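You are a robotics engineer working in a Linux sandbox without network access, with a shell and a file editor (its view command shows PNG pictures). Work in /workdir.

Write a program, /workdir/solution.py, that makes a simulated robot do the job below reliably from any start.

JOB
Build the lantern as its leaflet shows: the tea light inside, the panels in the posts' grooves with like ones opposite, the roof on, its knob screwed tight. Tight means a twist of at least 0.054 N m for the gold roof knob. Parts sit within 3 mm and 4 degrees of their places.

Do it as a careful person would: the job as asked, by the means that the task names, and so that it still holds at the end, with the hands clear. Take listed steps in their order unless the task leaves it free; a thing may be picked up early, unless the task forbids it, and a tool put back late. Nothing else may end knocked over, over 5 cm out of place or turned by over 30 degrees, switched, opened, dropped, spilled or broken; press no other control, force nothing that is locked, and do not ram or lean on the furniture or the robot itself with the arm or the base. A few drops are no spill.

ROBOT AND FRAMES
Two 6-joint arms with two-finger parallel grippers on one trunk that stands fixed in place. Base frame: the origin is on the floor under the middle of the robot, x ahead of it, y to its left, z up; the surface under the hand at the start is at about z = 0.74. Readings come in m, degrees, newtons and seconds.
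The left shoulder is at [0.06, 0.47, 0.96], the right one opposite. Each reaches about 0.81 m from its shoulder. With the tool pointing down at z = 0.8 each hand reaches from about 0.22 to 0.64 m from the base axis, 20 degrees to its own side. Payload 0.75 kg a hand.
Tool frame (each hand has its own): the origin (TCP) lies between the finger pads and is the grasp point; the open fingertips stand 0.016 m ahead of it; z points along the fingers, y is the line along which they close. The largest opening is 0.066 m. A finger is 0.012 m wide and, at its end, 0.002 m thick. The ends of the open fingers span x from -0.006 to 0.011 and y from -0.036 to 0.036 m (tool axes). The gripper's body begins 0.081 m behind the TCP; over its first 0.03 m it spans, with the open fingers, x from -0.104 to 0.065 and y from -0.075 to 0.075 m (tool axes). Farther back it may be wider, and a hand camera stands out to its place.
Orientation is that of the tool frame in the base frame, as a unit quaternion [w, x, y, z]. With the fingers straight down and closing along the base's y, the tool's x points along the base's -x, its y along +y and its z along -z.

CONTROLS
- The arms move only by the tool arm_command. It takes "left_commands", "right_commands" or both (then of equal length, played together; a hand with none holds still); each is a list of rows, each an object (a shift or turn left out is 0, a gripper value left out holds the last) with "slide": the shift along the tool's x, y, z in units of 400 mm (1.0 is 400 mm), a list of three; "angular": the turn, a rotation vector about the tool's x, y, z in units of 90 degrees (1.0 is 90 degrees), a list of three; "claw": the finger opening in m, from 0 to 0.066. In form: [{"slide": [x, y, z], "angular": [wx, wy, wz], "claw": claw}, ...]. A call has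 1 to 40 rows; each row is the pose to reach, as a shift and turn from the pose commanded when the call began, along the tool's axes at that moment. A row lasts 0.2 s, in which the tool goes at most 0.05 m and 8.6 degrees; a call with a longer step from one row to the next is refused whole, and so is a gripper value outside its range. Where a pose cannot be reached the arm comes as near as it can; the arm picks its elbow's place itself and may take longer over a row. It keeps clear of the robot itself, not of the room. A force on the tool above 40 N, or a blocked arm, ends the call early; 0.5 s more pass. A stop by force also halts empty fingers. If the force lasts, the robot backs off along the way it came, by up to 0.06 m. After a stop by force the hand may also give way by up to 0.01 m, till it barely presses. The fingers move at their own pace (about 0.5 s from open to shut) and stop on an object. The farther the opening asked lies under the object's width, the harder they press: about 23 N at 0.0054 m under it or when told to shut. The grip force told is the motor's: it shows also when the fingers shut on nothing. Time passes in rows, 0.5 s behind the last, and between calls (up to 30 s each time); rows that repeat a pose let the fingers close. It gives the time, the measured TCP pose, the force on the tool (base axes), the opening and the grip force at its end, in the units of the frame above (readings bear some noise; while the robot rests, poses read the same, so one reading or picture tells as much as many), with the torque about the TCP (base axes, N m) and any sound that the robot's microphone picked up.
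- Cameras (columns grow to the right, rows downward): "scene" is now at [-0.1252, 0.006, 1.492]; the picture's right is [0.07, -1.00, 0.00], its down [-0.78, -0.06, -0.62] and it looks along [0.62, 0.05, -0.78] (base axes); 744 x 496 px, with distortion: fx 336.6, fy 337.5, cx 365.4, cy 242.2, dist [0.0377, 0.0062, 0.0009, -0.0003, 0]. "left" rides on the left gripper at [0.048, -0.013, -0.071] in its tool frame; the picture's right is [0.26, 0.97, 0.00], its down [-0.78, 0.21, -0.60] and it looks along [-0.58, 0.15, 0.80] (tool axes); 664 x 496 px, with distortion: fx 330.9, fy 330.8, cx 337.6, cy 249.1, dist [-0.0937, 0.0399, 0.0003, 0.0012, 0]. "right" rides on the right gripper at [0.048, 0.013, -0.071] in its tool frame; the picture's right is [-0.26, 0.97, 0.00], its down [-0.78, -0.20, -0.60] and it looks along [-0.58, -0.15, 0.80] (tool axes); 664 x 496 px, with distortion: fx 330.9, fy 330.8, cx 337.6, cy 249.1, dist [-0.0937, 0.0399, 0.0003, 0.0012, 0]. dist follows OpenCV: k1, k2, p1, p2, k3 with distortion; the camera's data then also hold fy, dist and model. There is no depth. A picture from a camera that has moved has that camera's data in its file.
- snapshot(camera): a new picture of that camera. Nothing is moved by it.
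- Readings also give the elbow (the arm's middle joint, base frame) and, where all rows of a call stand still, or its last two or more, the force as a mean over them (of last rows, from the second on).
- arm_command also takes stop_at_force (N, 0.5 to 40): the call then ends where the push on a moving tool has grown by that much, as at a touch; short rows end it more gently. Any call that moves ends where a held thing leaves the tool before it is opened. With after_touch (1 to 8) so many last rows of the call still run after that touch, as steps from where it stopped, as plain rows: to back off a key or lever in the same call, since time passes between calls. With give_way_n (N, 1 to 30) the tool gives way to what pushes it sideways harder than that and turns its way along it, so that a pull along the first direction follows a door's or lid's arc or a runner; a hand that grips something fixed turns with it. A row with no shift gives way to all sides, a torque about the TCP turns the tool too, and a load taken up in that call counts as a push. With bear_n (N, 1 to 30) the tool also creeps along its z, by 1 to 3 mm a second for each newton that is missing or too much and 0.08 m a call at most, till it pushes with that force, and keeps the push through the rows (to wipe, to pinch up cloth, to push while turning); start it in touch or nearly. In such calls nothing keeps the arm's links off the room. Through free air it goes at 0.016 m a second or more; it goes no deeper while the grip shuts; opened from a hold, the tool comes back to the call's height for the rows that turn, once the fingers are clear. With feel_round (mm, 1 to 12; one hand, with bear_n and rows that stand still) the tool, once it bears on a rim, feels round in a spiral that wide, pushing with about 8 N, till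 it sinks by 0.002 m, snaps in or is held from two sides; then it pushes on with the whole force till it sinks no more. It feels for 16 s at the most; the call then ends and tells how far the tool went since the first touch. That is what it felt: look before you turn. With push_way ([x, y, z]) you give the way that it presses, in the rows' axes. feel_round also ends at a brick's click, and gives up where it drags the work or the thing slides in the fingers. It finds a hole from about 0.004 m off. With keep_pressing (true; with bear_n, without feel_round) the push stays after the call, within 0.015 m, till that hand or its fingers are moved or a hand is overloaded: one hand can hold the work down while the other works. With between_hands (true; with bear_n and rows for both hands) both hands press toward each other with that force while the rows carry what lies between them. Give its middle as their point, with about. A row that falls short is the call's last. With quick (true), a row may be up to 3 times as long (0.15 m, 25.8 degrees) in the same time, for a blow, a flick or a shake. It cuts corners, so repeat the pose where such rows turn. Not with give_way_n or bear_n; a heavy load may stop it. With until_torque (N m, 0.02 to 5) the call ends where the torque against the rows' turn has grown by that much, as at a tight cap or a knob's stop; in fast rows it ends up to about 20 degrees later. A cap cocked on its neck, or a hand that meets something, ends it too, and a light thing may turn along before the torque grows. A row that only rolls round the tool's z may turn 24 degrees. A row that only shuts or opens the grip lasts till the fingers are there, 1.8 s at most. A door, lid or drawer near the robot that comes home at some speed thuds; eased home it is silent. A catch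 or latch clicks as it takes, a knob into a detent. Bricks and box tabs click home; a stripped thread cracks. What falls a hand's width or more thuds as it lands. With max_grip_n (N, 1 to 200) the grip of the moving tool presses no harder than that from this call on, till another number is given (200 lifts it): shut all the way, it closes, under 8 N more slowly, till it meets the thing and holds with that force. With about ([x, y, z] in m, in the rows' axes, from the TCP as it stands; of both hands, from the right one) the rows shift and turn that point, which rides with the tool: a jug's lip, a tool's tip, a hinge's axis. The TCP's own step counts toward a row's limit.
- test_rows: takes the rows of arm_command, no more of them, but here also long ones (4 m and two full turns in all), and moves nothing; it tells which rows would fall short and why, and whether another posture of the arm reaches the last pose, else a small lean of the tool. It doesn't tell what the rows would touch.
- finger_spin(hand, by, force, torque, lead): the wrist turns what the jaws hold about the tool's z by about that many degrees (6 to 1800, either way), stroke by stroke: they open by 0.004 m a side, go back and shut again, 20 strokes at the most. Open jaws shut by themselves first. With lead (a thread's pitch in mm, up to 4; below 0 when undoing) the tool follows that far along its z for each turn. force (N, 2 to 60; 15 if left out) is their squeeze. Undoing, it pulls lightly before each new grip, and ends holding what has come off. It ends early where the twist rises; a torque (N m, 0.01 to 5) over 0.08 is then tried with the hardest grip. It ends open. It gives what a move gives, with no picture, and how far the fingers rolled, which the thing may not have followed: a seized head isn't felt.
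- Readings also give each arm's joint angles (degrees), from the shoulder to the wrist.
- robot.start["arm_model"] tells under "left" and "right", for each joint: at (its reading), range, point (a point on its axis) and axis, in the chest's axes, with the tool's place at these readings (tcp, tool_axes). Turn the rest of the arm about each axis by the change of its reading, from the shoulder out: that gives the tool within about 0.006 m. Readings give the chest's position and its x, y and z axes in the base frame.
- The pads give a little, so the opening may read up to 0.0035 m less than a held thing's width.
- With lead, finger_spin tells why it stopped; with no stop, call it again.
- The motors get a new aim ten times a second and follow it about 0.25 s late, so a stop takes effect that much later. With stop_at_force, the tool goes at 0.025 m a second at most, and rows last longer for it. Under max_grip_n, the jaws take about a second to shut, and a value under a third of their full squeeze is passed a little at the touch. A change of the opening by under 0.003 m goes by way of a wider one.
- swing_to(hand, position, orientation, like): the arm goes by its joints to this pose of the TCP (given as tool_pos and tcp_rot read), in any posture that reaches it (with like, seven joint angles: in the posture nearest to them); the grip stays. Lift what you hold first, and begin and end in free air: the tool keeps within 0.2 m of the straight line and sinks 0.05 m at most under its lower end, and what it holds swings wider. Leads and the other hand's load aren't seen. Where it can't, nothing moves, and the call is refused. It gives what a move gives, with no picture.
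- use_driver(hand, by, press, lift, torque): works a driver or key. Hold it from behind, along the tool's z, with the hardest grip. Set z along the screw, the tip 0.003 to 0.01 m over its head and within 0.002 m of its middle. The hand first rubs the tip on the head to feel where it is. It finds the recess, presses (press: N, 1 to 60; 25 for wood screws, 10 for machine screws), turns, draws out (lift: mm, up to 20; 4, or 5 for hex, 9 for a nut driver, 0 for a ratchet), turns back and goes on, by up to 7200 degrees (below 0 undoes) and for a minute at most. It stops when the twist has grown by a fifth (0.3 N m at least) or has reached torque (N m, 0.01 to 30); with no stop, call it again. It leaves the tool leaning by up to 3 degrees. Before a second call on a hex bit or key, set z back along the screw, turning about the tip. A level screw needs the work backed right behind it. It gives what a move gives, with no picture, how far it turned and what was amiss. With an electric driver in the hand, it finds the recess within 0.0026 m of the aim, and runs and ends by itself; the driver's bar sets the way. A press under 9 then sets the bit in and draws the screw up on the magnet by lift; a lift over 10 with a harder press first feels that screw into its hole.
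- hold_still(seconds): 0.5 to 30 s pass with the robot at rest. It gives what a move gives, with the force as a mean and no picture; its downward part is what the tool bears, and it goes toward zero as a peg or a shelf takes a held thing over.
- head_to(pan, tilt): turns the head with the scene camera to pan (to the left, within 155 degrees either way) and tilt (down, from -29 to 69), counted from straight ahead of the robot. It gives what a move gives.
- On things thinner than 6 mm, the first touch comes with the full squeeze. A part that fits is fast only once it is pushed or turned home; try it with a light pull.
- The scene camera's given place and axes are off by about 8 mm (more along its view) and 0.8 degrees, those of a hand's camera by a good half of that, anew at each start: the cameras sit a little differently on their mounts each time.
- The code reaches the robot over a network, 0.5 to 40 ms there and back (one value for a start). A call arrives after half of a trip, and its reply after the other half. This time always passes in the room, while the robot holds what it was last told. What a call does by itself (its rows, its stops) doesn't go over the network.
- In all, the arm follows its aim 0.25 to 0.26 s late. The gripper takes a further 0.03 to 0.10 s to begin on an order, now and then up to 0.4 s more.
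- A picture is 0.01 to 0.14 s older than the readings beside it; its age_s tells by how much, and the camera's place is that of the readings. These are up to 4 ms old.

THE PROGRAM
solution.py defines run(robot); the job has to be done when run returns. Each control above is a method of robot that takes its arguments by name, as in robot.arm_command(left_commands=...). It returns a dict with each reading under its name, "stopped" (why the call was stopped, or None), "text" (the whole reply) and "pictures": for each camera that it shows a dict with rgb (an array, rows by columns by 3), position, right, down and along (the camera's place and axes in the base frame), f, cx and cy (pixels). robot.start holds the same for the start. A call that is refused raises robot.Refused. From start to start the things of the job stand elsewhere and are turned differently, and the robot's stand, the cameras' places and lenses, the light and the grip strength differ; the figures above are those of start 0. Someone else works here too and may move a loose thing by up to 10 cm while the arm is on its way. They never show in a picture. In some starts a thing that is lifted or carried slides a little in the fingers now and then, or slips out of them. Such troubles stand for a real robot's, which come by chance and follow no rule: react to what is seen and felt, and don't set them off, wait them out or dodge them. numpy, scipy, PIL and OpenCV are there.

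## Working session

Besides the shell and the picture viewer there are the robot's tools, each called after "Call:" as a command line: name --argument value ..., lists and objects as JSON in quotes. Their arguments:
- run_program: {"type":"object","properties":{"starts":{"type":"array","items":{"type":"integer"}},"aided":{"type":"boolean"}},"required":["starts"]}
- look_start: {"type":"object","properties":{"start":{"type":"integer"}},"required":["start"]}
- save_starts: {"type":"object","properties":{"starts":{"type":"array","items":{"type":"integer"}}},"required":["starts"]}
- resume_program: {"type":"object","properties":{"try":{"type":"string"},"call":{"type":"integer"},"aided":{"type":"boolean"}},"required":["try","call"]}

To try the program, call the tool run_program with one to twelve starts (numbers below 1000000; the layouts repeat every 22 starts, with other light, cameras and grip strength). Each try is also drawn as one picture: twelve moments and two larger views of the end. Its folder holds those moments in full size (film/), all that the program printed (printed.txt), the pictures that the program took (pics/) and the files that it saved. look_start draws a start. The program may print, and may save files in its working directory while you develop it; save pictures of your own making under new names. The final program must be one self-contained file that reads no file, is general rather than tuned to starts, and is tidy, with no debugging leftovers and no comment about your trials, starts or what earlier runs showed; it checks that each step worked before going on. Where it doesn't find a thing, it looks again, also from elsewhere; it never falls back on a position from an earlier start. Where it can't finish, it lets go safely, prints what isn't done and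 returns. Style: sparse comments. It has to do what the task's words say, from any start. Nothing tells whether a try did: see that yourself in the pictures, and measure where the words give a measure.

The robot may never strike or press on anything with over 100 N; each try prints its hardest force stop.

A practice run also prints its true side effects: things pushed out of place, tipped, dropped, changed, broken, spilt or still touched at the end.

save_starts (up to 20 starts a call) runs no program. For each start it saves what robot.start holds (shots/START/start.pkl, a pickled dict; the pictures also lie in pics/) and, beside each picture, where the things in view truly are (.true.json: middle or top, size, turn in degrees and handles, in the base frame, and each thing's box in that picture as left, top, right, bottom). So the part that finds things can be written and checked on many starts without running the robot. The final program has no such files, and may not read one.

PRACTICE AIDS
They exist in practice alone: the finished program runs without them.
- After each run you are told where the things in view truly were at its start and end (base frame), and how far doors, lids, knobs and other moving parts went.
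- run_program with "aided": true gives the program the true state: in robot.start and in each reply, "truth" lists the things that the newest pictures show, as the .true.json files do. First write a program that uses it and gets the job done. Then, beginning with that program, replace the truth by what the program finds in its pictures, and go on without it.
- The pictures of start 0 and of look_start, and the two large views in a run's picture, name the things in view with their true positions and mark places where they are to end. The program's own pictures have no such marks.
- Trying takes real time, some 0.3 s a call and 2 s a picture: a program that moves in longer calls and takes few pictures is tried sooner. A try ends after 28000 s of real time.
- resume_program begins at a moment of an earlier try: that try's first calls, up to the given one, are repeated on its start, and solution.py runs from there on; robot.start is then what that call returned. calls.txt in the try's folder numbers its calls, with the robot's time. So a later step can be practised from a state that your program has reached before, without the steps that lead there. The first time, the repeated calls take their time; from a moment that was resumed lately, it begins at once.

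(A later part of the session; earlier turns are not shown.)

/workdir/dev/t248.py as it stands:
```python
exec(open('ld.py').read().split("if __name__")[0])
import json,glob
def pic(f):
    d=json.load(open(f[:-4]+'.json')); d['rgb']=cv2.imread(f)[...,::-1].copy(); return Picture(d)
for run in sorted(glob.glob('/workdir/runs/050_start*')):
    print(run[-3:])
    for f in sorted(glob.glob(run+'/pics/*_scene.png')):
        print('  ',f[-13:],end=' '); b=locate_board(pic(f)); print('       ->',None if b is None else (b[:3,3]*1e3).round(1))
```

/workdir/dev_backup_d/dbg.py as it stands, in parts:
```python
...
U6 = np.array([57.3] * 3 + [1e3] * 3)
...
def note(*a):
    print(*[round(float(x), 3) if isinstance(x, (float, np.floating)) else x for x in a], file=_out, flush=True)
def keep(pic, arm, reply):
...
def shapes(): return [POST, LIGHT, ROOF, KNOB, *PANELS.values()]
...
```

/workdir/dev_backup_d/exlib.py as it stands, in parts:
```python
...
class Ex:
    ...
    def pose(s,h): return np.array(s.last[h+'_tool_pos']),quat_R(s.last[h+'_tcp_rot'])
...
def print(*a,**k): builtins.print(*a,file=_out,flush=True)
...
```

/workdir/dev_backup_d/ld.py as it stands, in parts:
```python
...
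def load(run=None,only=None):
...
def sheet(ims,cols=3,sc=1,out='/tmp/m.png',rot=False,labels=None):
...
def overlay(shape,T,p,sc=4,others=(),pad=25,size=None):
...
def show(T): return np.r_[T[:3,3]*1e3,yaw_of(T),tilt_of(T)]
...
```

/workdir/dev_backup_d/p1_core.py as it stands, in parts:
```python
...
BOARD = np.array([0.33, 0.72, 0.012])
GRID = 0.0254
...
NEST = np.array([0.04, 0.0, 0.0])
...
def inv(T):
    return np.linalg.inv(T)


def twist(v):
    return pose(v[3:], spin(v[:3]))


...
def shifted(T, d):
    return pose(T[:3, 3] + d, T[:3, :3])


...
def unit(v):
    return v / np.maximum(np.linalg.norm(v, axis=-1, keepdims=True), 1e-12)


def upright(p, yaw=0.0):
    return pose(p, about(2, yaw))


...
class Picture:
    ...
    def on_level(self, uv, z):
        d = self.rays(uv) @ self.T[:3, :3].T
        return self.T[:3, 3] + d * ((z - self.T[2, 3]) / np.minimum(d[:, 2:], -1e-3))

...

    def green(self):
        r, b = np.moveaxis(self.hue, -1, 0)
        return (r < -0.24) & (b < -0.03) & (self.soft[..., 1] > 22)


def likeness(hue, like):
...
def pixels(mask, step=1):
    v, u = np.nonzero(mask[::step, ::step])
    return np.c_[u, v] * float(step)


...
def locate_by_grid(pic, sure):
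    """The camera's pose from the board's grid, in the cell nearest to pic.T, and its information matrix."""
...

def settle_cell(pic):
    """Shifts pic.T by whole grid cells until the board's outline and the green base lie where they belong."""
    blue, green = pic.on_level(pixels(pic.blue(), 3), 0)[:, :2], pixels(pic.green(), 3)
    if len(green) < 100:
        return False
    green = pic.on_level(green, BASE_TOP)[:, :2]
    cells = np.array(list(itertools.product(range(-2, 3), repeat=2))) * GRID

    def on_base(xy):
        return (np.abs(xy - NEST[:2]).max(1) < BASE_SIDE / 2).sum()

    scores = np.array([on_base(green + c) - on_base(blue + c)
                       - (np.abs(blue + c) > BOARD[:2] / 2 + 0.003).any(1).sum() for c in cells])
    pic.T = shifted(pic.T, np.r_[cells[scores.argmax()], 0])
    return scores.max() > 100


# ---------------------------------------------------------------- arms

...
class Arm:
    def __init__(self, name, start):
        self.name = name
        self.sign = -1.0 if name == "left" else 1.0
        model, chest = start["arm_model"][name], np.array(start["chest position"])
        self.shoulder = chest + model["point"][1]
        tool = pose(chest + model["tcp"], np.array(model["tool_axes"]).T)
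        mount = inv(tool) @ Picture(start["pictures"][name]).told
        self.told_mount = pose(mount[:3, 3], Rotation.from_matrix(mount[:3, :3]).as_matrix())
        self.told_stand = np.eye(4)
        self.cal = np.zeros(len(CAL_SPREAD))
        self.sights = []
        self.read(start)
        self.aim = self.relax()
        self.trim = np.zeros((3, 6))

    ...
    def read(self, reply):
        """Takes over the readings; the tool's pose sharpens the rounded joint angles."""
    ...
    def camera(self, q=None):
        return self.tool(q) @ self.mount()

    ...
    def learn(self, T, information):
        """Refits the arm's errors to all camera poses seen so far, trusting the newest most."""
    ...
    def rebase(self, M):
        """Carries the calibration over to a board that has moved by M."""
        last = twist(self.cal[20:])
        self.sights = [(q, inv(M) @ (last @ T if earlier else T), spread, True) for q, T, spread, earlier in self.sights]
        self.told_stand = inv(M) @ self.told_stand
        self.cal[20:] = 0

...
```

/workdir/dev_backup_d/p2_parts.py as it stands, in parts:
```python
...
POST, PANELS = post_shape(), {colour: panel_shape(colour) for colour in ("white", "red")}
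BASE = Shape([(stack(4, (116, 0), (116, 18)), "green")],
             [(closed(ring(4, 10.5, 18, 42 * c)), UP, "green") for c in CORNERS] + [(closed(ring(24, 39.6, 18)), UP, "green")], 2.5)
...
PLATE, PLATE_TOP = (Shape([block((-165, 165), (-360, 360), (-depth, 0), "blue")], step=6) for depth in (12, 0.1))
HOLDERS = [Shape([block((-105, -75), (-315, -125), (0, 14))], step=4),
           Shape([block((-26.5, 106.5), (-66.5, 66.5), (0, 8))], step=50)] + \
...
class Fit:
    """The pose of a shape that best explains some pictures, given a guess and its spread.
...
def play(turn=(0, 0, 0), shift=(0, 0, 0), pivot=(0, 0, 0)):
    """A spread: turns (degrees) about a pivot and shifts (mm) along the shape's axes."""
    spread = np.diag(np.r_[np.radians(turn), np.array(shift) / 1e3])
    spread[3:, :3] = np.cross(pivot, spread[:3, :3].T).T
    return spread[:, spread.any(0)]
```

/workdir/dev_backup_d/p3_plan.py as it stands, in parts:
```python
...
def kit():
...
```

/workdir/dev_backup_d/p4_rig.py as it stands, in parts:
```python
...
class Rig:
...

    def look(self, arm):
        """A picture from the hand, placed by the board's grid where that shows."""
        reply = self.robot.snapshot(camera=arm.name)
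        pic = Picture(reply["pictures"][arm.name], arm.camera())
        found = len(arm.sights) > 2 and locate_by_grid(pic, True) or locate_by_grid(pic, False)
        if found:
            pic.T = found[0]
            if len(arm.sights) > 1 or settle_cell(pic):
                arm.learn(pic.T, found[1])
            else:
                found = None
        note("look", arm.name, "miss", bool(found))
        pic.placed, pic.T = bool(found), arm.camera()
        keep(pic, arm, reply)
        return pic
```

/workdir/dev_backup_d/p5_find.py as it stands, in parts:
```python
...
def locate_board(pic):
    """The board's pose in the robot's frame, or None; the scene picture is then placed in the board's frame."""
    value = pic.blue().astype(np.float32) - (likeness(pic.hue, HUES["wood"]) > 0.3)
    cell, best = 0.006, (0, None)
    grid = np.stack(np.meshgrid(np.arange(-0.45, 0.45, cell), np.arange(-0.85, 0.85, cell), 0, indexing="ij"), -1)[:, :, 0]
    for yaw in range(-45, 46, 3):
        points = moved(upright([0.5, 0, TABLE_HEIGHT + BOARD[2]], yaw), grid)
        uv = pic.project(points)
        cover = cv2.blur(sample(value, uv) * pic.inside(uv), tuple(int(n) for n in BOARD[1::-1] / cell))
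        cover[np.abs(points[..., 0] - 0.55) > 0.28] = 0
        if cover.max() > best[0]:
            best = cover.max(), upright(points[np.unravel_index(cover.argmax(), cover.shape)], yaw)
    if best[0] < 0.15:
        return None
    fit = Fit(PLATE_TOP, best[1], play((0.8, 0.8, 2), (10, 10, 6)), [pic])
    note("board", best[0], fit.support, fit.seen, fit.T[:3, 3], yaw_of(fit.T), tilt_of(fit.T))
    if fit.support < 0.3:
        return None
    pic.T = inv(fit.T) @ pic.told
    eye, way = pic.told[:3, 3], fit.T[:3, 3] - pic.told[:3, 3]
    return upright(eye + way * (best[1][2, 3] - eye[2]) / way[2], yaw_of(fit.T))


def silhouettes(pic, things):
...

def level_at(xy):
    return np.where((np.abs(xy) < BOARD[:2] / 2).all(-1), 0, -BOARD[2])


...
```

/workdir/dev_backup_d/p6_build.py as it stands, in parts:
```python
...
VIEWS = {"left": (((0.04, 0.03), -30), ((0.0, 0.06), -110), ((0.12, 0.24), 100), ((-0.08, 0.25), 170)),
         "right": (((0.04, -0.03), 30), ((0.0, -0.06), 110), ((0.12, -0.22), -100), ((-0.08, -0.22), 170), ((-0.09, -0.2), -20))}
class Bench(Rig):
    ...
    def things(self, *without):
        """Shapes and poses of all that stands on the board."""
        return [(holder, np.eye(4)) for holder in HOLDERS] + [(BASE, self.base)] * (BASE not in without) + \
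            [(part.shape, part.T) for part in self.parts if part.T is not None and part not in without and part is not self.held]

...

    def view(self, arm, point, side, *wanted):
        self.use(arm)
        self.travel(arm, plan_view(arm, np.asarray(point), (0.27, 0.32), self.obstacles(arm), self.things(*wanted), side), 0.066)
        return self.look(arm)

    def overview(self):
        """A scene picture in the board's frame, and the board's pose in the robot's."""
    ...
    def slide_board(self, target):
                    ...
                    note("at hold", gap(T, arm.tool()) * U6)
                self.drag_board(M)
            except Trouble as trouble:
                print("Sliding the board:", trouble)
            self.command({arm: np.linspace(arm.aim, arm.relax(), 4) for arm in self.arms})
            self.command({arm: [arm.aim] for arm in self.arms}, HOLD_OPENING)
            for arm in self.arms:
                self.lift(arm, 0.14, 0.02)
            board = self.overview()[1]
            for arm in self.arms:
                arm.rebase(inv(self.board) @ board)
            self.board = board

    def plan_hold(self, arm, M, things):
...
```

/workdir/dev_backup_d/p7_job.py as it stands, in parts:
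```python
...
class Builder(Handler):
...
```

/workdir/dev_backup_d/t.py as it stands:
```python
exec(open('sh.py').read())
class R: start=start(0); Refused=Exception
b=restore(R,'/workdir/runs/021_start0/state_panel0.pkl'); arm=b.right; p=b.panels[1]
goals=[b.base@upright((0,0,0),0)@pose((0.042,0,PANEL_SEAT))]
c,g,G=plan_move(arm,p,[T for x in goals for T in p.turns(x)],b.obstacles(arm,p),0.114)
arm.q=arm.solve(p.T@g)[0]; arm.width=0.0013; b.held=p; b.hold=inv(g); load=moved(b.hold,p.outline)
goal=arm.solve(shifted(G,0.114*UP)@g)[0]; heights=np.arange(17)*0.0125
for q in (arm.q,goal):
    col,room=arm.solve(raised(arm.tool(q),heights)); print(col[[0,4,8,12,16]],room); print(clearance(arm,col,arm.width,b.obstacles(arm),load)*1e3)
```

```bash
cd /workdir/dev; ls ../runs/049_start230/state*; sed -n 60,80p dbg.py; cat > t_cell.py <<'E'
exec(open('ld.py').read().split("if __name__")[0])
import time
def misfits(pic, things):
    seen, blue, free = pic.T, pic.blue(), ~pic.robot
    uv = pixels(free, 3)
    u, v = uv.astype(int).T
    xy, out = pic.on_level(uv, 0)[:, :2], []
    cells = np.array(list(itertools.product(range(-2, 3), repeat=2))) * GRID
    for cell in cells:
        pic.T = shifted(seen, np.r_[cell, 0])
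        bare = (np.abs(xy + cell) < BOARD[:2] / 2).all(1) & ~silhouettes(pic, things)[v, u]
        out.append((bare != blue[v, u]).sum())
    pic.T = seen
    return np.array(out)
def state(run,tag):
    class U(pickle.Unpickler):
        def persistent_load(s, i): return shapes()[i]
    flat, arms, parts, *_ = U(open(run+'state_%s.pkl'%tag,'rb')).load()
    return flat,parts
fixed=[(h,np.eye(4)) for h in HOLDERS]+[(BASE,pose(NEST))]
l,po,pa,ro,kn=kit()
start=fixed+[(p.shape,p.T) for p in po+pa]
for run in sorted(glob.glob('/workdir/runs/04[89]*/')):
    P=load(run.split('/')[-2],range(1,12))
    s=''
    for n,p in P.items():
        if p.name=='scene' or not p.placed: continue
        t=time.time(); m=misfits(p,start); t=time.time()-t
        s+=' %d:%d/%d'%(n,m[12],np.delete(m,12).min())
    print(run[-4:-1],s,round(t,2))
E
python3 t_cell.py
```

```text
../runs/049_start230/state_back.pkl
../runs/049_start230/state_in.pkl
../runs/049_start230/state_knob11.pkl
../runs/049_start230/state_light1.pkl
../runs/049_start230/state_panel6.pkl
../runs/049_start230/state_panel7.pkl
../runs/049_start230/state_panel8.pkl
../runs/049_start230/state_panel9.pkl
../runs/049_start230/state_post2.pkl
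../runs/049_start230/state_post3.pkl
../runs/049_start230/state_post4.pkl
../runs/049_start230/state_post5.pkl
../runs/049_start230/state_roof10.pkl
../runs/049_start230/state_survey.pkl
    for a, v in zip(b.arms, arms): a.push = np.zeros(3); vars(a).update(v); a.cal = np.r_[a.cal, np.zeros(len(CAL_SPREAD) - len(a.cal))]
    b.light, b.posts, b.panels, b.roof, b.knob = kit(); b.parts = [b.light, *b.posts, *b.panels, b.roof, b.knob]
    for p, v in zip(b.parts, parts): vars(p).update({k: x for k, x in v.items() if k not in ('grips',)})
    b.loose = [b.roof, b.light, b.knob]
    b.held = None if b.held is None else b.parts[b.held]; b.arm = b.right
    _truth.update(tr); _B.append(b); return b
def mark(b, tag): save(b, tag)
222  2:517/2041 3:631/2062 4:796/2134 5:2111/2446 6:681/2227 7:732/3280 8:582/2649 9:383/2218 10:276/2370 11:294/2520 0.04
223  2:476/2100 3:634/2190 4:883/2389 5:3160/3966 6:819/2121 7:826/3430 8:574/2739 9:390/2099 10:230/2035 11:293/2336 0.04
224  2:458/1959 3:1641/2938 4:2669/3961 5:2031/2224 6:621/2576 7:628/2862 8:720/3126 9:230/2611 10:480/2156 11:879/1822 0.04
225  2:1119/2795 3:690/2251 4:778/2014 5:2653/2309 6:728/2197 7:901/3526 8:745/2999 9:520/2131 10:194/1915 11:261/2279 0.04
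226  2:792/2360 3:3431/4755 4:1802/3373 5:3066/4019 6:1004/2546 7:837/3451 8:533/3086 9:479/2533 10:313/2283 11:273/2572 0.04
227  2:823/2342 3:760/2295 4:1932/3561 5:1857/2180 6:568/2103 7:647/2821 8:641/2552 9:320/2430 10:390/2215 11:5753/3827 0.04
228  2:657/2283 3:833/2481 4:1493/2946 5:2185/2360 6:683/2225 7:920/3592 8:522/3081 9:486/2563 10:327/2285 11:263/2396 0.04
229  2:933/2462 3:672/2144 4:947/2902 5:1900/2226 6:1395/3058 7:906/2078 8:370/2290 9:688/4107 10:543/2525 11:659/1319 0.04
230  2:2563/3955 3:3326/4592 4:1936/3330 5:3657/4471 6:1210/2795 7:657/2587 8:633/2950 9:232/2841 10:385/2372 11:1270/1464 0.04
231  2:1007/2763 3:3333/4141 4:3149/3852 5:2990/4700 6:620/2507 7:940/3597 8:725/2880 9:579/2437 10:206/2065 11:358/2420 0.04
232  2:2585/3910 3:2067/3431 4:1215/2909 5:935/2121 6:2439/3828 7:1302/3783 8:1010/3136 9:752/3213 10:2344/4392 11:715/2861 0.04
233  2:479/2104 3:1503/2970 4:1840/2640 5:1741/2217 6:757/2245 7:829/3578 8:693/3007 9:508/2348 10:259/2173 11:305/2364 0.04
229  2:941/2515 3:668/2198 4:944/2900 5:1916/2271 6:1419/3096 7:920/2081 8:388/2322 9:671/4115 10:557/2571 11:657/1282 0.04
230  2:2507/3927 3:3264/4587 4:1899/3266 5:3617/4420 6:1182/2759 7:655/2536 8:610/2944 9:212/2833 10:400/2386 11:1277/1447 0.04
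234  2:1167/2833 3:385/1899 4:1733/3149 5:3522/4180 6:463/2055 7:851/3534 8:560/3051 9:390/2358 10:338/2223 11:371/2426 0.04
235  2:567/1941 3:443/2049 4:1406/3039 5:882/1278 6:472/2008 7:567/3255 8:510/2981 9:521/2315 10:231/2208 11:329/2438 0.04
236  2:868/2400 3:540/2011 4:1699/2917 5:1611/2016 6:490/1987 7:623/3341 8:580/3122 9:363/1972 10:587/2491 11:448/2629 0.04
237  2:949/2581 3:852/2423 4:961/2542 5:2076/2595 6:567/2028 7:784/3495 8:705/2717 9:485/1854 10:239/1928 11:312/2334 0.04
238  2:858/1980 3:1423/2719 4:199/2147 5:1653/3005 6:908/2293 7:774/3515 8:553/3271 9:519/2398 10:189/2044 11:245/2297 0.04
239  2:3274/4611 3:2992/4038 4:3013/4358 5:3280/5050 6:938/2600 7:1403/3112 8:798/3006 9:763/2459 10:198/2036 11:292/2340 0.05
240  2:593/2047 3:1236/2582 4:1711/2496 5:1394/1995 6:761/2143 7:873/3245 8:1011/3223 9:945/3415 10:320/2207 11:368/2530 0.05
241  2:516/2095 3:518/1298 4:3393/3920 5:3259/2655 6:463/2021 7:683/3332 8:669/3372 9:376/2076 10:230/2120 11:284/2377 0.04
242  2:661/2368 3:735/2246 4:1915/3391 5:2132/2673 6:1671/3186 7:1193/3175 8:848/2714 9:542/2760 10:607/2357 11:503/1164 0.04
243  2:1119/2664 3:1144/2702 4:1289/3289 5:2882/3629 6:721/2295 7:563/1663 8:244/1929 9:589/3906 10:265/2034 11:469/1052 0.04
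```

```bash
cd /workdir/dev; python3 - <<'E'
import re
s=open('p1_core.py').read()
a=s.index("def settle_cell(pic):"); b=s.index("# ---------------------------------------------------------------- arms")
s=s[:a]+s[b:]
s=s.replace("""        self.sights = []
""","""        self.sights, self.doubts = [], 2
""")
open('p1_core.py','w').write(s)

s=open('p5_find.py').read()
old="""    fit = Fit(PLATE_TOP, best[1], play((0.8, 0.8, 2), (10, 10, 6)), [pic])
"""
new="""    eye = pic.told[:3, 3]
    guesses = [shifted(best[1], depth * unit(best[1][:3, 3] - eye)) for depth in (-0.02, -0.01, 0, 0.01, 0.02)]
    fit = max((Fit(PLATE_TOP, T, play((0.8, 0.8, 2), (10, 10, 6)), [pic]) for T in guesses), key=evidence)
"""
assert old in s; s=s.replace(old,new)
old="""    eye, way = pic.told[:3, 3], fit.T[:3, 3] - pic.told[:3, 3]
"""
new="""    way = fit.T[:3, 3] - eye
"""
assert old in s; s=s.replace(old,new)
old="def level_at(xy):"
new='''def settle_cell(pic, things):
    """Shifts pic.T by whole grid cells until the bare board shows where it should; False if that is not clear."""
    uv = pixels(~pic.robot, 3)
    u, v = uv.astype(int).T
    blue, misfits = pic.blue()[v, u], []
    poses = [shifted(pic.T, GRID * np.r_[cell, 0]) for cell in itertools.product(range(-2, 3), repeat=2)]
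    for T in poses:
        pic.T = T
        bare = (level_at(pic.on_level(uv, 0)[:, :2]) == 0) & ~silhouettes(pic, things)[v, u]
        misfits.append((bare != blue).sum())
    best, second = np.argsort(misfits)[:2]
    note("cell", best, misfits[best], misfits[second])
    pic.T = poses[best]
    return misfits[second] > misfits[best] + 400


def level_at(xy):'''
assert s.count(old)==1; s=s.replace(old,new)
open('p5_find.py','w').write(s)

s=open('p4_rig.py').read()
a=s.index("\n    def look(self, arm):")
s=s[:a]
open('p4_rig.py','w').write(s)

s=open('p6_build.py').read()
old="    def view(self, arm, point, side, *wanted):"
new='''    def look(self, arm):
        """A picture from the hand, placed by the board's grid where that shows."""
        reply = self.robot.snapshot(camera=arm.name)
        pic = Picture(reply["pictures"][arm.name], arm.camera())
        found = len(arm.sights) > 2 and locate_by_grid(pic, True) or locate_by_grid(pic, False)
        if found:
            pic.T = found[0]
            if not arm.doubts or settle_cell(pic, self.things()):
                arm.learn(pic.T, found[1])
                arm.doubts = max(arm.doubts - 1, 0)
            else:
                found = None
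        note("look", arm.name, "miss", bool(found))
        pic.placed, pic.T = bool(found), arm.camera()
        keep(pic, arm, reply)
        return pic

'''+old
s=s.replace(old,new)
old="""            board = self.overview()[1]
            for arm in self.arms:
                arm.rebase(inv(self.board) @ board)
            self.board = board
"""
new='''            self.regain_board()

    def regain_board(self):
        """Finds the board after a slide: roughly from the head, then by its grid from the right hand."""
        board = self.overview()[1]
        for arm in self.arms:
            arm.rebase(inv(self.board) @ board)
        self.board, self.right.doubts = board, 1
        if any(self.view(self.right, (*xy, 0), side).placed for xy, side in VIEWS["right"]):
            self.left.rebase(inv(twist(self.right.cal[20:])))
        self.right.doubts = 0
        note("slide error", self.right.cal[20:] * U6)
'''
assert old in s; s=s.replace(old,new)
open('p6_build.py','w').write(s)
E
grep -n "green()" p*.py; tail -5 p4_rig.py; python3 t248.py | grep -A12 "^248"; cat e14.py mk.sh; cat e16.py
```

```text
        n = max(1, math.ceil(abs(angle - arm.aim[5]) / step))
        self.command({arm: np.linspace(arm.aim, np.r_[arm.aim[:5], angle], n + 1)[1:]}, **options)

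    def grip(self, arm, width):
        self.command({arm: [arm.aim]}, min(width, 0.066))
248
   000_scene.png board 0.51 0.581 394.014 [ 0.49 -0.01  0.77] 0.178 0.626
       -> [506.8  -9.5 752. ]
   004_scene.png board 0.542 0.584 433.311 [ 0.49 -0.01  0.77] 0.173 0.608
       -> [506.8  -9.4 752. ]
   088_scene.png board 0.545 0.645 442.086 [ 0.41 -0.25  0.77] 0.395 0.548
       -> [ 425.3 -256.9  752. ]
   713_scene.png board 0.553 0.645 442.049 [ 0.42 -0.25  0.77] 0.312 0.525
       -> [ 425.8 -257.1  752. ]
   728_scene.png board 0.553 0.644 441.977 [ 0.42 -0.25  0.77] 0.242 0.496
       -> [ 426.1 -257.4  752. ]
   742_scene.png board 0.553 0.641 447.875 [ 0.42 -0.25  0.77] 0.235 0.565
       -> [ 426.5 -257.7  752. ]

_run = run
_init = Builder.__init__
def _hook(s, robot): _init(s, robot); _B.append(s)
Builder.__init__ = _hook
def run(robot):
    try: _run(Counted(robot))
    except Exception:
        import traceback; note(traceback.format_exc()); raise
#!/bin/bash
cd /workdir/dev; cat p[0-9]*.py dbg.py "$@" > ../solution.py

PLAN = {'112': [('enters', 'tea light', 0), ('enters', 'post', 1), ('sinks', 'panel', 0), ('enters', 'panel', 2), ('enters', 'roof', 0)],
        '145': [('pick', 'tea light', 0), ('pick', 'post', 1), ('pick', 'panel', 1), ('pick', 'knob', 0)],
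        '147': [('enters', 'post', 0), ('enters', 'post', 3), ('enters', 'panel', 1), ('enters', 'panel', 3), ('stud', 'knob', 0)]}
_plan = PLAN.get(os.getcwd().split('start')[-1].strip('/'), [])
def _drop(s, where):
    part = s.held
    if part is None: return
    key = (where, part.name, sum(p.done for p in s.parts if p.name == part.name))
    if key in _plan:
        _plan.remove(key); note('DROP', key)
        s.grip(s.arm, part.width + 0.008); s.grip(s.arm, 0)
        raise Trouble('test drop')
def _before(name, where):
    f = getattr(Builder, name)
    def g(s, *a, **k): _drop(s, where); return f(s, *a, **k)
    setattr(Builder, name, g)
def _after(name, where):
    f = getattr(Builder, name)
    def g(s, *a, **k):
        r = f(s, *a, **k); _drop(s, where); return r
    setattr(Builder, name, g)
_before('enters', 'enters'); _before('sinks', 'sinks'); _after('pick', 'pick'); _before('roll', 'stud')
```

```bash
cd /workdir/dev; python3 - <<'E'
s=open('p1_core.py').read()
old='''
    def green(self):
        r, b = np.moveaxis(self.hue, -1, 0)
        return (r < -0.24) & (b < -0.03) & (self.soft[..., 1] > 22)
'''
assert old in s
open('p1_core.py','w').write(s.replace(old,''))
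E
cat > e18.py <<'E'

if os.getcwd().rstrip('/').endswith(('248', '252')):
    _regain, _over = Builder.regain_board, Builder.overview
    def _bad_regain(s):
        def over():
            pic, b = _over(s); return pic, shifted(b, [0.004, -0.015, 0]) if np.linalg.norm((b - s.home)[:2, 3]) > 0.06 else b
        s.overview = over
        try: _regain(s)
        finally: del s.overview
    Builder.regain_board = _bad_regain
E
python3 strip.py /tmp/t.py; ./mk.sh e14.py e18.py
```

```text
unused attr open 619
unused global BASE_SIDE
1840 lines; longest [133, 133, 135, 135, 136, 136, 137, 140]
```

Call:
run_program --starts '[248,252,246,245]' --aided true

```text
start 248: the program ran to its end; ended at 744 s after 565 calls; force stops 0; side effects: none; picture: runs/051_start248/film.png
truly, at the start (base frame, m): battery tea light middle [0.319, 0.194, 0.765], turned 52.0 degrees; grooved corner post middle [0.41, -0.175, 0.809], turned 0.0 degrees; grooved corner post middle [0.41, -0.225, 0.809], turned 0.0 degrees; grooved corner post middle [0.41, -0.275, 0.809], turned 90.0 degrees; grooved corner post middle [0.41, -0.325, 0.809], turned -90.0 degrees; white snowflake panel middle [0.599, 0.12, 0.8], turned -90.0 degrees; red star panel middle [0.559, -0.3, 0.8], turned -90.0 degrees; white snowflake panel middle [0.599, -0.18, 0.8], turned -90.0 degrees; red star panel middle [0.559, 0.24, 0.8], turned -90.0 degrees; lantern roof middle [0.465, 0.229, 0.781], turned 114.0 degrees; gold roof knob middle [0.369, 0.125, 0.767], turned -68.0 degrees; blue project board middle [0.5, -0.03, 0.754], turned -90.0 degrees; lantern base middle [0.54, -0.03, 0.761], turned -90.0 degrees
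truly, at the end (base frame, m): grooved corner post middle [0.491, -0.069, 0.813], turned 179.0 degrees; grooved corner post middle [0.492, 0.015, 0.813], turned 89.0 degrees; grooved corner post middle [0.576, 0.015, 0.813], turned -1.0 degrees; white snowflake panel middle [0.491, -0.028, 0.818], turned -91.0 degrees; red star panel middle [0.534, 0.015, 0.818], turned 179.0 degrees; lantern roof middle [0.534, -0.028, 0.892], turned 90.0 degrees; gold roof knob middle [0.534, -0.028, 0.93], turned 48.0 degrees; red mailer right front ear middle [0.375, 0.545, 0.741], turned to -0.0 degrees (shut 90.0, open 0.0); red mailer front wall middle [0.374, 0.66, 0.741], turned to 0.0 degrees (shut 90.0, open 0.0); red mailer right outer wall middle [0.46, 0.537, 0.741], turned to -0.0 degrees (shut 90.0, open 0.0); red mailer right wall top middle [0.46, 0.504, 0.741], turned to 0.0 degrees (shut 90.0, open 0.0); red mailer right inner wall middle [0.46, 0.472, 0.741], turned to 0.0 degrees (shut 90.0, open 0.0); red mailer middle [0.46, 0.66, 0.741], turned -90.0 degrees; red mailer left front ear middle [0.375, 0.775, 0.741], turned to -0.0 degrees (shut 90.0, open 0.0); red mailer right back ear middle [0.545, 0.545, 0.741], turned to 0.0 degrees (shut 90.0, open 0.0); red mailer back wall middle [0.546, 0.66, 0.741], turned to -0.0 degrees (shut 90.0, open 0.0)
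truly, parts that move: red mailer right front ear turns from 90 (shut) to 0 (open) degrees: -0 at the start, -0 to -0 on the way, -0 at the end; red mailer front wall turns from 90 (shut) to 0 (open) degrees: 0 at the start, 0 to 0 on the way, 0 at the end; red mailer right outer wall turns from 90 (shut) to 0 (open) degrees: -0 at the start, -0 to -0 on the way, -0 at the end; red mailer right wall top turns from 90 (shut) to 0 (open) degrees: 0 at the start, 0 to 0 on the way, 0 at the end; red mailer right inner wall turns from 90 (shut) to 0 (open) degrees: 0 at the start, 0 to 0 on the way, 0 at the end; red mailer right back ear turns from 90 (shut) to 0 (open) degrees: 0 at the start, 0 to 0 on the way, 0 at the end; red mailer left front ear turns from 90 (shut) to 0 (open) degrees: -0 at the start, -0 to -0 on the way, -0 at the end; red mailer back wall turns from 90 (shut) to 0 (open) degrees: -0 at the start, -0 to -0 on the way, -0 at the end
The lantern is built.

start 252: the program ran to its end; ended at 922 s after 725 calls; force stops 0; side effects: none; picture: runs/051_start252/film.png
truly, at the start (base frame, m): battery tea light middle [0.674, 0.309, 0.771], turned -52.0 degrees; grooved corner post middle [0.46, -0.175, 0.809], turned 0.0 degrees; grooved corner post middle [0.46, -0.225, 0.809], turned 0.0 degrees; grooved corner post middle [0.46, -0.275, 0.809], turned 90.0 degrees; grooved corner post middle [0.46, -0.325, 0.809], turned -90.0 degrees; white snowflake panel middle [0.649, 0.12, 0.8], turned -90.0 degrees; red star panel middle [0.609, -0.3, 0.8], turned -90.0 degrees; white snowflake panel middle [0.649, -0.18, 0.8], turned -90.0 degrees; red star panel middle [0.609, 0.24, 0.8], turned -90.0 degrees; lantern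 roof middle [0.529, 0.199, 0.781], turned -168.0 degrees; gold roof knob middle [0.364, -0.003, 0.755], turned -175.0 degrees; red mailer front wall middle [0.424, 0.66, 0.741], turned to 0.0 degrees (shut 90.0, open 0.0); red mailer left front ear middle [0.425, 0.775, 0.741], turned to -0.0 degrees (shut 90.0, open 0.0); red mailer right front ear middle [0.425, 0.545, 0.741], turned to -0.0 degrees (shut 90.0, open 0.0); red mailer middle [0.51, 0.66, 0.741], turned -90.0 degrees; red mailer left outer wall middle [0.51, 0.783, 0.741], turned to -0.0 degrees (shut 90.0, open 0.0)
truly, at the end (base frame, m): grooved corner post middle [0.535, -0.075, 0.813], turned -180.0 degrees; grooved corner post middle [0.536, 0.009, 0.813], turned 90.0 degrees; grooved corner post middle [0.62, 0.008, 0.813], turned 1.0 degrees; white snowflake panel middle [0.535, -0.033, 0.818], turned -90.0 degrees; red star panel middle [0.578, 0.009, 0.818], turned 180.0 degrees; lantern roof middle [0.577, -0.033, 0.892], turned -179.0 degrees; gold roof knob middle [0.577, -0.033, 0.93], turned 162.0 degrees; red mailer right front ear middle [0.425, 0.545, 0.741], turned to -0.0 degrees (shut 90.0, open 0.0); red mailer front wall middle [0.424, 0.66, 0.741], turned to 0.0 degrees (shut 90.0, open 0.0); red mailer right outer wall middle [0.51, 0.537, 0.741], turned to -0.0 degrees (shut 90.0, open 0.0); red mailer right wall top middle [0.51, 0.504, 0.741], turned to 0.0 degrees (shut 90.0, open 0.0); red mailer right inner wall middle [0.51, 0.472, 0.741], turned to 0.0 degrees (shut 90.0, open 0.0); red mailer middle [0.51, 0.66, 0.741], turned -90.0 degrees; red mailer left front ear middle [0.425, 0.775, 0.741], turned to -0.0 degrees (shut 90.0, open 0.0); red mailer right back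 ear middle [0.595, 0.545, 0.741], turned to 0.0 degrees (shut 90.0, open 0.0); red mailer left outer wall middle [0.51, 0.783, 0.741], turned to -0.0 degrees (shut 90.0, open 0.0)
truly, parts that move: red mailer front wall turns from 90 (shut) to 0 (open) degrees: 0 at the start, 0 to 0 on the way, 0 at the end; red mailer left front ear turns from 90 (shut) to 0 (open) degrees: -0 at the start, -0 to -0 on the way, -0 at the end; red mailer right front ear turns from 90 (shut) to 0 (open) degrees: -0 at the start, -0 to -0 on the way, -0 at the end; red mailer left outer wall turns from 90 (shut) to 0 (open) degrees: -0 at the start, -0 to -0 on the way, -0 at the end; red mailer right outer wall turns from 90 (shut) to 0 (open) degrees: -0 at the start, -0 to -0 on the way, -0 at the end; red mailer right wall top turns from 90 (shut) to 0 (open) degrees: 0 at the start, 0 to 0 on the way, 0 at the end; red mailer right inner wall turns from 90 (shut) to 0 (open) degrees: 0 at the start, 0 to 0 on the way, 0 at the end; red mailer right back ear turns from 90 (shut) to 0 (open) degrees: 0 at the start, 0 to 0 on the way, 0 at the end
The lantern is built.

start 246: the program ran to its end; ended at 719 s after 549 calls; force stops 0; side effects: none; picture: runs/051_start246/film.png
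truly, at the start (base frame, m): battery tea light middle [0.37, -0.117, 0.765], turned 124.0 degrees; grooved corner post middle [0.46, -0.125, 0.809], turned 0.0 degrees; grooved corner post middle [0.46, -0.175, 0.809], turned 0.0 degrees; grooved corner post middle [0.46, -0.225, 0.809], turned 90.0 degrees; grooved corner post middle [0.46, -0.275, 0.809], turned -90.0 degrees; white snowflake panel middle [0.649, 0.17, 0.8], turned -90.0 degrees; red star panel middle [0.609, -0.25, 0.8], turned -90.0 degrees; white snowflake panel middle [0.649, -0.13, 0.8], turned -90.0 degrees; red star panel middle [0.609, 0.29, 0.8], turned -90.0 degrees; lantern roof middle [0.514, 0.341, 0.781], turned 93.0 degrees; gold roof knob middle [0.649, -0.22, 0.767], turned -120.0 degrees; blue project board middle [0.55, 0.02, 0.754], turned -90.0 degrees; lantern base middle [0.59, 0.02, 0.761], turned -90.0 degrees
truly, at the end (base frame, m): grooved corner post middle [0.539, -0.05, 0.813], turned 179.0 degrees; grooved corner post middle [0.54, 0.034, 0.813], turned 90.0 degrees; grooved corner post middle [0.624, 0.034, 0.813], turned 0.0 degrees; white snowflake panel middle [0.539, -0.008, 0.818], turned -91.0 degrees; red star panel middle [0.582, 0.035, 0.818], turned 180.0 degrees; lantern roof middle [0.58, -0.009, 0.892], turned 0.0 degrees; gold roof knob middle [0.58, -0.009, 0.93], turned -26.0 degrees; red mailer right front ear middle [0.425, 0.595, 0.741], turned to -0.0 degrees (shut 90.0, open 0.0); red mailer front wall middle [0.424, 0.71, 0.741], turned to 0.0 degrees (shut 90.0, open 0.0); red mailer right wall top middle [0.51, 0.554, 0.741], turned to 0.0 degrees (shut 90.0, open 0.0); red mailer right outer wall middle [0.51, 0.587, 0.741], turned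 to -0.0 degrees (shut 90.0, open 0.0); red mailer right inner wall middle [0.51, 0.522, 0.741], turned to 0.0 degrees (shut 90.0, open 0.0); red mailer middle [0.51, 0.71, 0.741], turned -90.0 degrees; red mailer left front ear middle [0.425, 0.825, 0.741], turned to -0.0 degrees (shut 90.0, open 0.0); red mailer right back ear middle [0.594, 0.595, 0.741], turned to 0.0 degrees (shut 90.0, open 0.0); red mailer back wall middle [0.596, 0.71, 0.741], turned to -0.0 degrees (shut 90.0, open 0.0)
truly, parts that move: red mailer right front ear turns from 90 (shut) to 0 (open) degrees: -0 at the start, -0 to -0 on the way, -0 at the end; red mailer front wall turns from 90 (shut) to 0 (open) degrees: 0 at the start, 0 to 0 on the way, 0 at the end; red mailer right wall top turns from 90 (shut) to 0 (open) degrees: 0 at the start, 0 to 0 on the way, 0 at the end; red mailer right outer wall turns from 90 (shut) to 0 (open) degrees: -0 at the start, -0 to -0 on the way, -0 at the end; red mailer right inner wall turns from 90 (shut) to 0 (open) degrees: 0 at the start, 0 to 0 on the way, 0 at the end; red mailer right back ear turns from 90 (shut) to 0 (open) degrees: 0 at the start, 0 to 0 on the way, 0 at the end; red mailer left front ear turns from 90 (shut) to 0 (open) degrees: -0 at the start, -0 to -0 on the way, -0 at the end; red mailer back wall turns from 90 (shut) to 0 (open) degrees: -0 at the start, -0 to -0 on the way, -0 at the end
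The lantern is built.

start 245: the program ran to its end; ended at 843 s after 654 calls; force stops 0; side effects: none; picture: runs/051_start245/film.png
truly, at the start (base frame, m): battery tea light middle [0.31, 0.047, 0.771], turned -52.0 degrees; grooved corner post middle [0.36, -0.175, 0.809], turned 0.0 degrees; grooved corner post middle [0.36, -0.225, 0.809], turned 0.0 degrees; grooved corner post middle [0.36, -0.275, 0.809], turned 90.0 degrees; grooved corner post middle [0.36, -0.325, 0.809], turned -90.0 degrees; white snowflake panel middle [0.549, 0.12, 0.8], turned -90.0 degrees; red star panel middle [0.509, -0.3, 0.8], turned -90.0 degrees; white snowflake panel middle [0.549, -0.18, 0.8], turned -90.0 degrees; red star panel middle [0.509, 0.24, 0.8], turned -90.0 degrees; lantern roof middle [0.404, 0.248, 0.781], turned 79.0 degrees; gold roof knob middle [0.614, -0.083, 0.767], turned -60.0 degrees; blue project board middle [0.45, -0.03, 0.754], turned -90.0 degrees; lantern base middle [0.49, -0.03, 0.761], turned -90.0 degrees
truly, at the end (base frame, m): grooved corner post middle [0.436, -0.095, 0.813], turned -179.0 degrees; grooved corner post middle [0.435, -0.011, 0.813], turned 91.0 degrees; grooved corner post middle [0.519, -0.011, 0.813], turned 0.0 degrees; white snowflake panel middle [0.435, -0.054, 0.818], turned -90.0 degrees; red star panel middle [0.478, -0.011, 0.818], turned 180.0 degrees; lantern roof middle [0.478, -0.053, 0.892], turned 1.0 degrees; gold roof knob middle [0.478, -0.053, 0.93], turned 168.0 degrees; red mailer right front ear middle [0.325, 0.545, 0.741], turned to -0.0 degrees (shut 90.0, open 0.0); red mailer front wall middle [0.324, 0.66, 0.741], turned to 0.0 degrees (shut 90.0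, open 0.0); red mailer right outer wall middle [0.41, 0.537, 0.741], turned to -0.0 degrees (shut 90.0, open 0.0); red mailer right wall top middle [0.41, 0.504, 0.741], turned to 0.0 degrees (shut 90.0, open 0.0); red mailer right inner wall middle [0.41, 0.472, 0.741], turned to 0.0 degrees (shut 90.0, open 0.0); red mailer middle [0.41, 0.66, 0.741], turned -90.0 degrees; red mailer right back ear middle [0.495, 0.545, 0.741], turned to 0.0 degrees (shut 90.0, open 0.0); red mailer left front ear middle [0.325, 0.775, 0.741], turned to -0.0 degrees (shut 90.0, open 0.0); red mailer back wall middle [0.496, 0.66, 0.741], turned to -0.0 degrees (shut 90.0, open 0.0)
truly, parts that move: red mailer right front ear turns from 90 (shut) to 0 (open) degrees: -0 at the start, -0 to -0 on the way, -0 at the end; red mailer front wall turns from 90 (shut) to 0 (open) degrees: 0 at the start, 0 to 0 on the way, 0 at the end; red mailer right outer wall turns from 90 (shut) to 0 (open) degrees: -0 at the start, -0 to -0 on the way, -0 at the end; red mailer right wall top turns from 90 (shut) to 0 (open) degrees: 0 at the start, 0 to 0 on the way, 0 at the end; red mailer right inner wall turns from 90 (shut) to 0 (open) degrees: 0 at the start, 0 to 0 on the way, 0 at the end; red mailer right back ear turns from 90 (shut) to 0 (open) degrees: 0 at the start, 0 to 0 on the way, 0 at the end; red mailer left front ear turns from 90 (shut) to 0 (open) degrees: -0 at the start, -0 to -0 on the way, -0 at the end; red mailer back wall turns from 90 (shut) to 0 (open) degrees: -0 at the start, -0 to -0 on the way, -0 at the end
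Trying again: the panel is not in its place
The lantern is built.
```

```bash
cd /workdir/runs; for s in 248 252 246 245; do echo "== $s"; grep -E "^cell|slide error|at hold|TROUBLE|^check panel|HEAR" 051_start$s/out.txt | grep -v torque | cut -c1-170; done; grep -n -B32 -A22 TROUBLE 051_start245/out.txt | grep -v "hover\|look" | cut -c1-170
```

```text
== 248
cell 13 1280 2758
cell 12 3125 4379
cell 13 1098 2367
cell 12 852 3410
at hold [-0.11 -0.67 -0.32  2.53 -0.37  3.32]
at hold [-0.2  -0.2   0.01  0.67 -0.11 -1.51]
cell 11 472 2817
slide error [  0.04   0.16  -0.04   0.06 -19.37  -0.  ]
check panel [ 0.    0.03  0.68  0.21 -0.    0.02] 0.976 114.444
check panel [-0.11 -0.3   0.23 -0.01  0.   -0.11] 0.988 112.285
check panel [ 0.13 -0.11 -0.19 -0.   -0.22  0.38] 0.853 125.077
check panel [ 0.15 -0.16 -0.04  0.    0.12  0.35] 0.768 127.815
at hold [-0.01 -0.31  0.06  2.24 -1.35  0.98]
at hold [-0.41 -0.43 -0.15  0.84 -2.04  2.01]
cell 13 406 1310
slide error [ 0.    0.    0.16 -0.24 18.93  0.12]
== 252
cell 11 1332 2725
cell 12 3185 4444
cell 11 777 2355
cell 12 647 2898
TROUBLE out of reach tea light
at hold [ 0.26  0.08 -0.31 -1.15 -0.6   0.01]
at hold [ 0.07 -0.3  -0.03  0.79  0.28  1.01]
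cell 11 472 2439
slide error [  0.15   0.2    0.28   1.86 -12.53  -0.61]
at hold [-0.04 -0.46 -0.12  0.15 -0.92  0.27]
at hold [ 0.1   0.04  0.09 -1.68  0.71 -0.88]
cell 12 457 2804
slide error [ 0.25  0.16 -0.07  1.63 -2.2  -0.47]
check panel [-0.3  -0.09  0.09  0.14  0.    0.33] 0.982 112.595
check panel [-0.46  0.01 -0.25  0.12  0.    0.08] 0.968 113.691
check panel [0.49 0.24 0.24 0.   0.28 0.41] 0.883 145.724
check panel [ 0.05  0.67 -0.03 -0.    0.53  0.55] 0.783 139.67
at hold [ 0.12  0.21 -0.72 -2.    0.83 -2.  ]
at hold [ 0.16 -0.09 -0.2  -0.8   0.84 -0.73]
cell 13 379 1237
slide error [-0.13  0.02  0.34 -3.23 16.14  0.06]
== 246
cell 12 437 1891
cell 12 1891 3271
cell 12 638 2821
cell 12 670 2854
at hold [-0.12 -0.03  0.21  0.19  0.54 -0.51]
at hold [ 0.16 -0.03  0.3   0.41  0.85 -2.65]
cell 12 694 2837
slide error [ 0.04  0.14  0.19  0.32  5.   -0.24]
check panel [ 0.07 -0.15 -0.13  0.26 -0.    0.27] 0.959 118.225
check panel [-0.11 -0.12 -0.03  0.16 -0.    0.17] 0.967 115.785
check panel [-0.08 -0.02 -0.13  0.    0.29  0.12] 0.846 120.881
check panel [ 0.3  -0.03 -0.03  0.    0.16  0.18] 0.771 119.708
at hold [ 0.02 -0.17  0.17 -0.01 -1.2   0.76]
at hold [-0.1  -0.41  0.03 -0.13 -2.05  2.75]
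cell 12 395 1260
slide error [ 0.06 -0.04 -0.03  0.47 -4.7   0.14]
== 245
cell 17 505 2274
cell 12 674 2222
cell 12 585 2247
cell 12 850 3614
at hold [ 0.05  0.47  0.03 -2.18 -1.21 -1.  ]
at hold [ 0.1  -0.46  0.12  1.58  0.78  0.63]
cell 12 639 2274
slide error [ 0.06  0.03 -0.07  1.39  2.21  0.11]
check panel [ 0.17 -0.34  0.11  0.01 -0.   -0.03] 0.983 156.9
check panel [ 0.08  0.26  0.02  0.75 -0.    2.82] 0.976 170.12
TROUBLE the panel is not in its place
check panel [-0.46  0.21 -0.15  0.16  0.    0.14] 0.986 113.867
check panel [-0.15 -0.12 -0.4  -0.    0.23  0.25] 0.823 148.693
check panel [-0.34  0.01 -0.02  0.   -0.7   0.44] 0.843 198.099
at hold [ 0.09 -0.37 -0.18  1.25 -0.11  0.72]
at hold [ 0.07  0.35  0.22 -2.54 -1.08 -1.62]
cell 12 392 1397
slide error [ 0.02 -0.    0.06 -1.21 -1.39  0.11]
390-  pic 61
391-    TRUE panel(41 0 z119 y-90 t0) 
392-held fit 3.5 [ 0.   -0.04 -0.05 -0.09 -0.01  0.03] 0.919 103.658
393-refit [-0.01 -0.09 -0.02 -0.18  0.02  0.  ] 0.995 12.757
394-refit [-0.09  0.05  0.23 -0.04  0.03  0.  ] 0.921 31.935
397-  carry 95.0 [-0.02  0.2   0.21 -1.25 -0.57 -0.35] [2. 0. 3.] 1.5
398-  probe [-0.02  0.2   0.21 -1.25 -0.57 -0.35] 2.6 [2. 0. 3.]
400-  pic 62
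401-    TRUE post(41 -42 z5 y-89 t1) post(41 42 z5 y0 t1) panel(40 0 z111 y-90 t0) 
402-held fit 3.5 [-0.06 -0.04  0.02 -0.13 -0.03 -0.01] 0.907 99.505
403-refit [-0.02 -0.12 -0.02 -0.2   0.03  0.  ] 0.99 11.079
404-refit [-0.04 -0.46 -0.01 -0.15  0.05  0.  ] 0.912 33.66
405-slip 0.147 [ 0.    0.    0.86 -0.61 -0.01  0.  ]
406-  carry 80.0 [ 0.03  0.21  0.09  0.22  0.39 -1.24] [1. 1. 3.] 1.5
407-  carry 60.0 [ 0.33  0.04  0.18 -1.18  1.05  3.34] [1. 1. 3.] 1.5
408-  carry 40.0 [ 0.24  0.25  0.07 -1.42  0.58 -0.59] [1. 1. 2.] 1.5
409-  carry 20.0 [-0.05  0.06 -0.2   0.48 -0.42 -0.17] [1. 1. 4.] 1.5
410-  carry 10.0 [ 0.05 -0.01 -0.13  0.3  -0.05  0.18] [2. 1. 4.] 1.5
411-  carry 2.0 [ 0.05  0.03  0.04  0.23  0.   -0.4 ] [ 2. -0.  4.] 1.5
412-  press 3 [ 0.14 -0.3  -0.1   2.05  0.25  1.18] [-6. -3.  5.]
414-  pic 63
415-    TRUE post(42 42 z5 y0 t0) panel(42 1 z18 y-90 t0) 
417-  pic 64
418-check panel [ 0.08  0.26  0.02  0.75 -0.    2.82] 0.976 170.12
419:TROUBLE the panel is not in its place
421-  pic 65
423-  pic 66
424-local fit [82.03 -0.12 21.56 -0.25  0.14] 0.897 129.08
425-local fit [81.96 -0.47 21.57 -0.18  0.07] 0.916 129.446
426-local fit [101.96 149.89  -1.32   0.47   7.27] 0.111 251.448
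427-found panel [81.96 -0.47 21.57 -0.18  0.07] 0.916
428-plan right panel 2.042 [81.96 -0.47 21.57 -0.18  0.07] -> [81.31 -0.47 18.   -0.14  0.  ] lean -15.0 q [ 22.  26.  95.  18.  52. 101.] [ 0.  0. 76.]
430-  pic 67
431-close fit [82.26 -0.47 21.47 -0.02  0.34] 1.0 75.899
434-width 1.6 [ 0.18  0.01 -0.13 -0.26 -0.96 -0.68]
436-  pic 68
437-    TRUE post(41 43 z5 y0 t0) panel(42 1 z46 y-90 t0) 
438-held fit 3.5 [ 0.09 -0.01 -0.25 -0.4   0.75  0.27] 0.897 87.943
440-  pic 69
441-    TRUE post(42 -42 z5 y-92 t0) post(42 42 z5 y2 t0) panel(42 2 z143 y-90 t0) 
```

```bash
cd /workdir/dev; grep -n "def overlay" -A16 ld.py; cat > t245.py <<'E'
exec(open('ld.py').read().split("if __name__")[0])
P=load('051_start245',[63,64,65,66,67])
ims=[]
for n,p in P.items():
    t=[t for t in p.truth if 'white' in t['name']]
    print(n,show(p.T),[(x['centre'],x['foot_top_z']) for x in t])
for n in (64,65,66):
  for z in (18,21.5):
    ims.append(overlay(PANELS['white'],upright((0.082,-0.0004,z/1e3),0),P[n],size=520))
sheet(ims,2)
E
python3 t245.py; sed -n 355,392p ../runs/051_start245/out.txt | grep -v look | cut -c1-150
```

```text
43:def overlay(shape,T,p,sc=4,others=(),pad=25,size=None):
44-    e=Edges(shape,T,p,others)
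45-    if not len(e.uv): return np.zeros((50,50,3),np.uint8)
46-    e.search(4)
47-    lo=np.maximum(e.uv.min(0)-pad,0).astype(int); hi=np.minimum(e.uv.max(0)+pad,p.rgb.shape[1::-1]).astype(int)
48-    if size: sc=size/max(hi-lo)
49-    im=cv2.resize((255*(p.rgb[lo[1]:hi[1],lo[0]:hi[0]]/255.)**0.75).astype(np.uint8),None,fx=sc,fy=sc,interpolation=cv2.INTER_CUBIC)
50-    m=np.minimum(1,2*(e.strengths*np.exp(-0.5*e.offsets**2)).max(1))
51-    for uv,k,w,o in zip(e.uv,m,e.weight,e.open):
52-        c=(0,0,255) if not o or w==0 else (int(255*(1-k)),int(255*k),0)
53-        cv2.circle(im,tuple((((uv-lo+0.5)*sc-0.5)*16).round().astype(int).tolist()),16,c,-1,cv2.LINE_AA,4)
54-    return im[::-1,::-1].copy()
55-def show(T): return np.r_[T[:3,3]*1e3,yaw_of(T),tilt_of(T)]
56-if __name__=='__main__':
57-    n=list(map(int,sys.argv[4:])); P=load(None if sys.argv[1]=='-' else sys.argv[1],n)
58-    sheet([P[i] for i in n],int(sys.argv[2]),float(sys.argv[3]),rot=True)
63 [ 98.56  25.27 231.19 -31.77 157.75] [([0.478, -0.244, 0.818], [0.77, 0.866]), ([0.393, -0.246, 0.818], [0.77, 0.866])]
64 [-43.28  73.18 298.42  63.28 133.84] [([0.478, -0.244, 0.818], [0.77, 0.866]), ([0.393, -0.246, 0.818], [0.77, 0.866])]
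65 [ 60.84 -85.2  324.71 106.1  170.76] [([0.478, -0.244, 0.818], [0.77, 0.866]), ([0.393, -0.246, 0.818], [0.77, 0.866])]
66 [-43.65  71.82 297.79  61.33 133.86] [([0.478, -0.244, 0.818], [0.77, 0.866]), ([0.393, -0.246, 0.818], [0.77, 0.866])]
67 [ 97.28  23.88 225.52 -33.53 157.41] [([0.478, -0.244, 0.818], [0.77, 0.866]), ([0.393, -0.246, 0.818], [0.77, 0.866])]
  hover 0 [-0.    0.51  1.87] [1. 0. 2.]
  hover 1 [-0.47 -1.52 -0.09] [1. 0. 3.]
  hover 2 [1.1  1.04 0.49] [0. 1. 3.]
  hover 3 [-0.93  1.24 -0.87] [1. 0. 3.]
  hover 4 [-2.81  0.57  0.36] [2. 1. 4.]
  hover 5 [-0.13  1.08 -0.82] [ 2. -0.  2.]
  pic 58
    TRUE panel(41 0 z119 y-89 t0) 
held fit 3.5 [ 0.05 -0.05 -0.09 -0.1  -0.06  0.07] 0.926 103.681
refit [ 0.02  0.02 -0.13 -0.   -0.03  0.  ] 0.989 13.095
refit [ 0.04  0.06  0.17  0.01 -0.03  0.  ] 0.891 34.572
  hover 0 [1.65 1.77 1.16] [ 1. -1.  3.]
  hover 1 [-0.2 -0.7  1.4] [1. 0. 2.]
  carry 95.0 [-0.19  0.05 -0.18  0.29 -0.26  0.48] [5. 2. 2.] 1.5
  probe [-0.19  0.05 -0.18  0.29 -0.26  0.48] 2.3 [5. 2. 2.]
  pic 59
    TRUE panel(42 1 z111 y-90 t0) 
held fit 3.5 [-0.02  0.01 -0.   -0.    0.01  0.07] 0.91 100.155
refit [-0.   -0.01 -0.02 -0.04  0.    0.  ] 0.345 2.912
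refit [ 0.03  0.12  0.27  0.01 -0.03  0.  ] 0.901 27.106
slip 0.074 [ 0.    0.   -0.13  0.04  0.04  0.  ]
  carry 80.0 [ 0.05  0.42 -0.22  0.04  1.26  0.05] [2. 0. 3.] 1.5
  carry 60.0 [ 0.33  0.26 -0.16  0.02  2.37  4.01] [2. 0. 3.] 1.5
  carry 112.0 [ 0.11  0.29  0.34 -0.99  1.32  0.59] [-1.  1. -5.] 1.5
  pic 60
    TRUE post(41 -42 z5 y-89 t0) panel(40 2 z128 y-89 t0) 
held fit 3.5 [-0.    0.04  0.02  0.09  0.01  0.07] 0.917 103.667
refit [ 0.    0.   -0.14 -0.13  0.02  0.  ] 0.918 14.792
refit [-0.06 -0.01  0.15 -0.05  0.02  0.  ] 0.864 27.895
  hover 0 [ 0.91 -1.51 -0.32] [1. 0. 4.]
  hover 1 [-0.2   0.96 -0.  ] [2. 0. 2.]
  pic 61
    TRUE panel(41 0 z119 y-90 t0) 
held fit 3.5 [ 0.   -0.04 -0.05 -0.09 -0.01  0.03] 0.919 103.658
```

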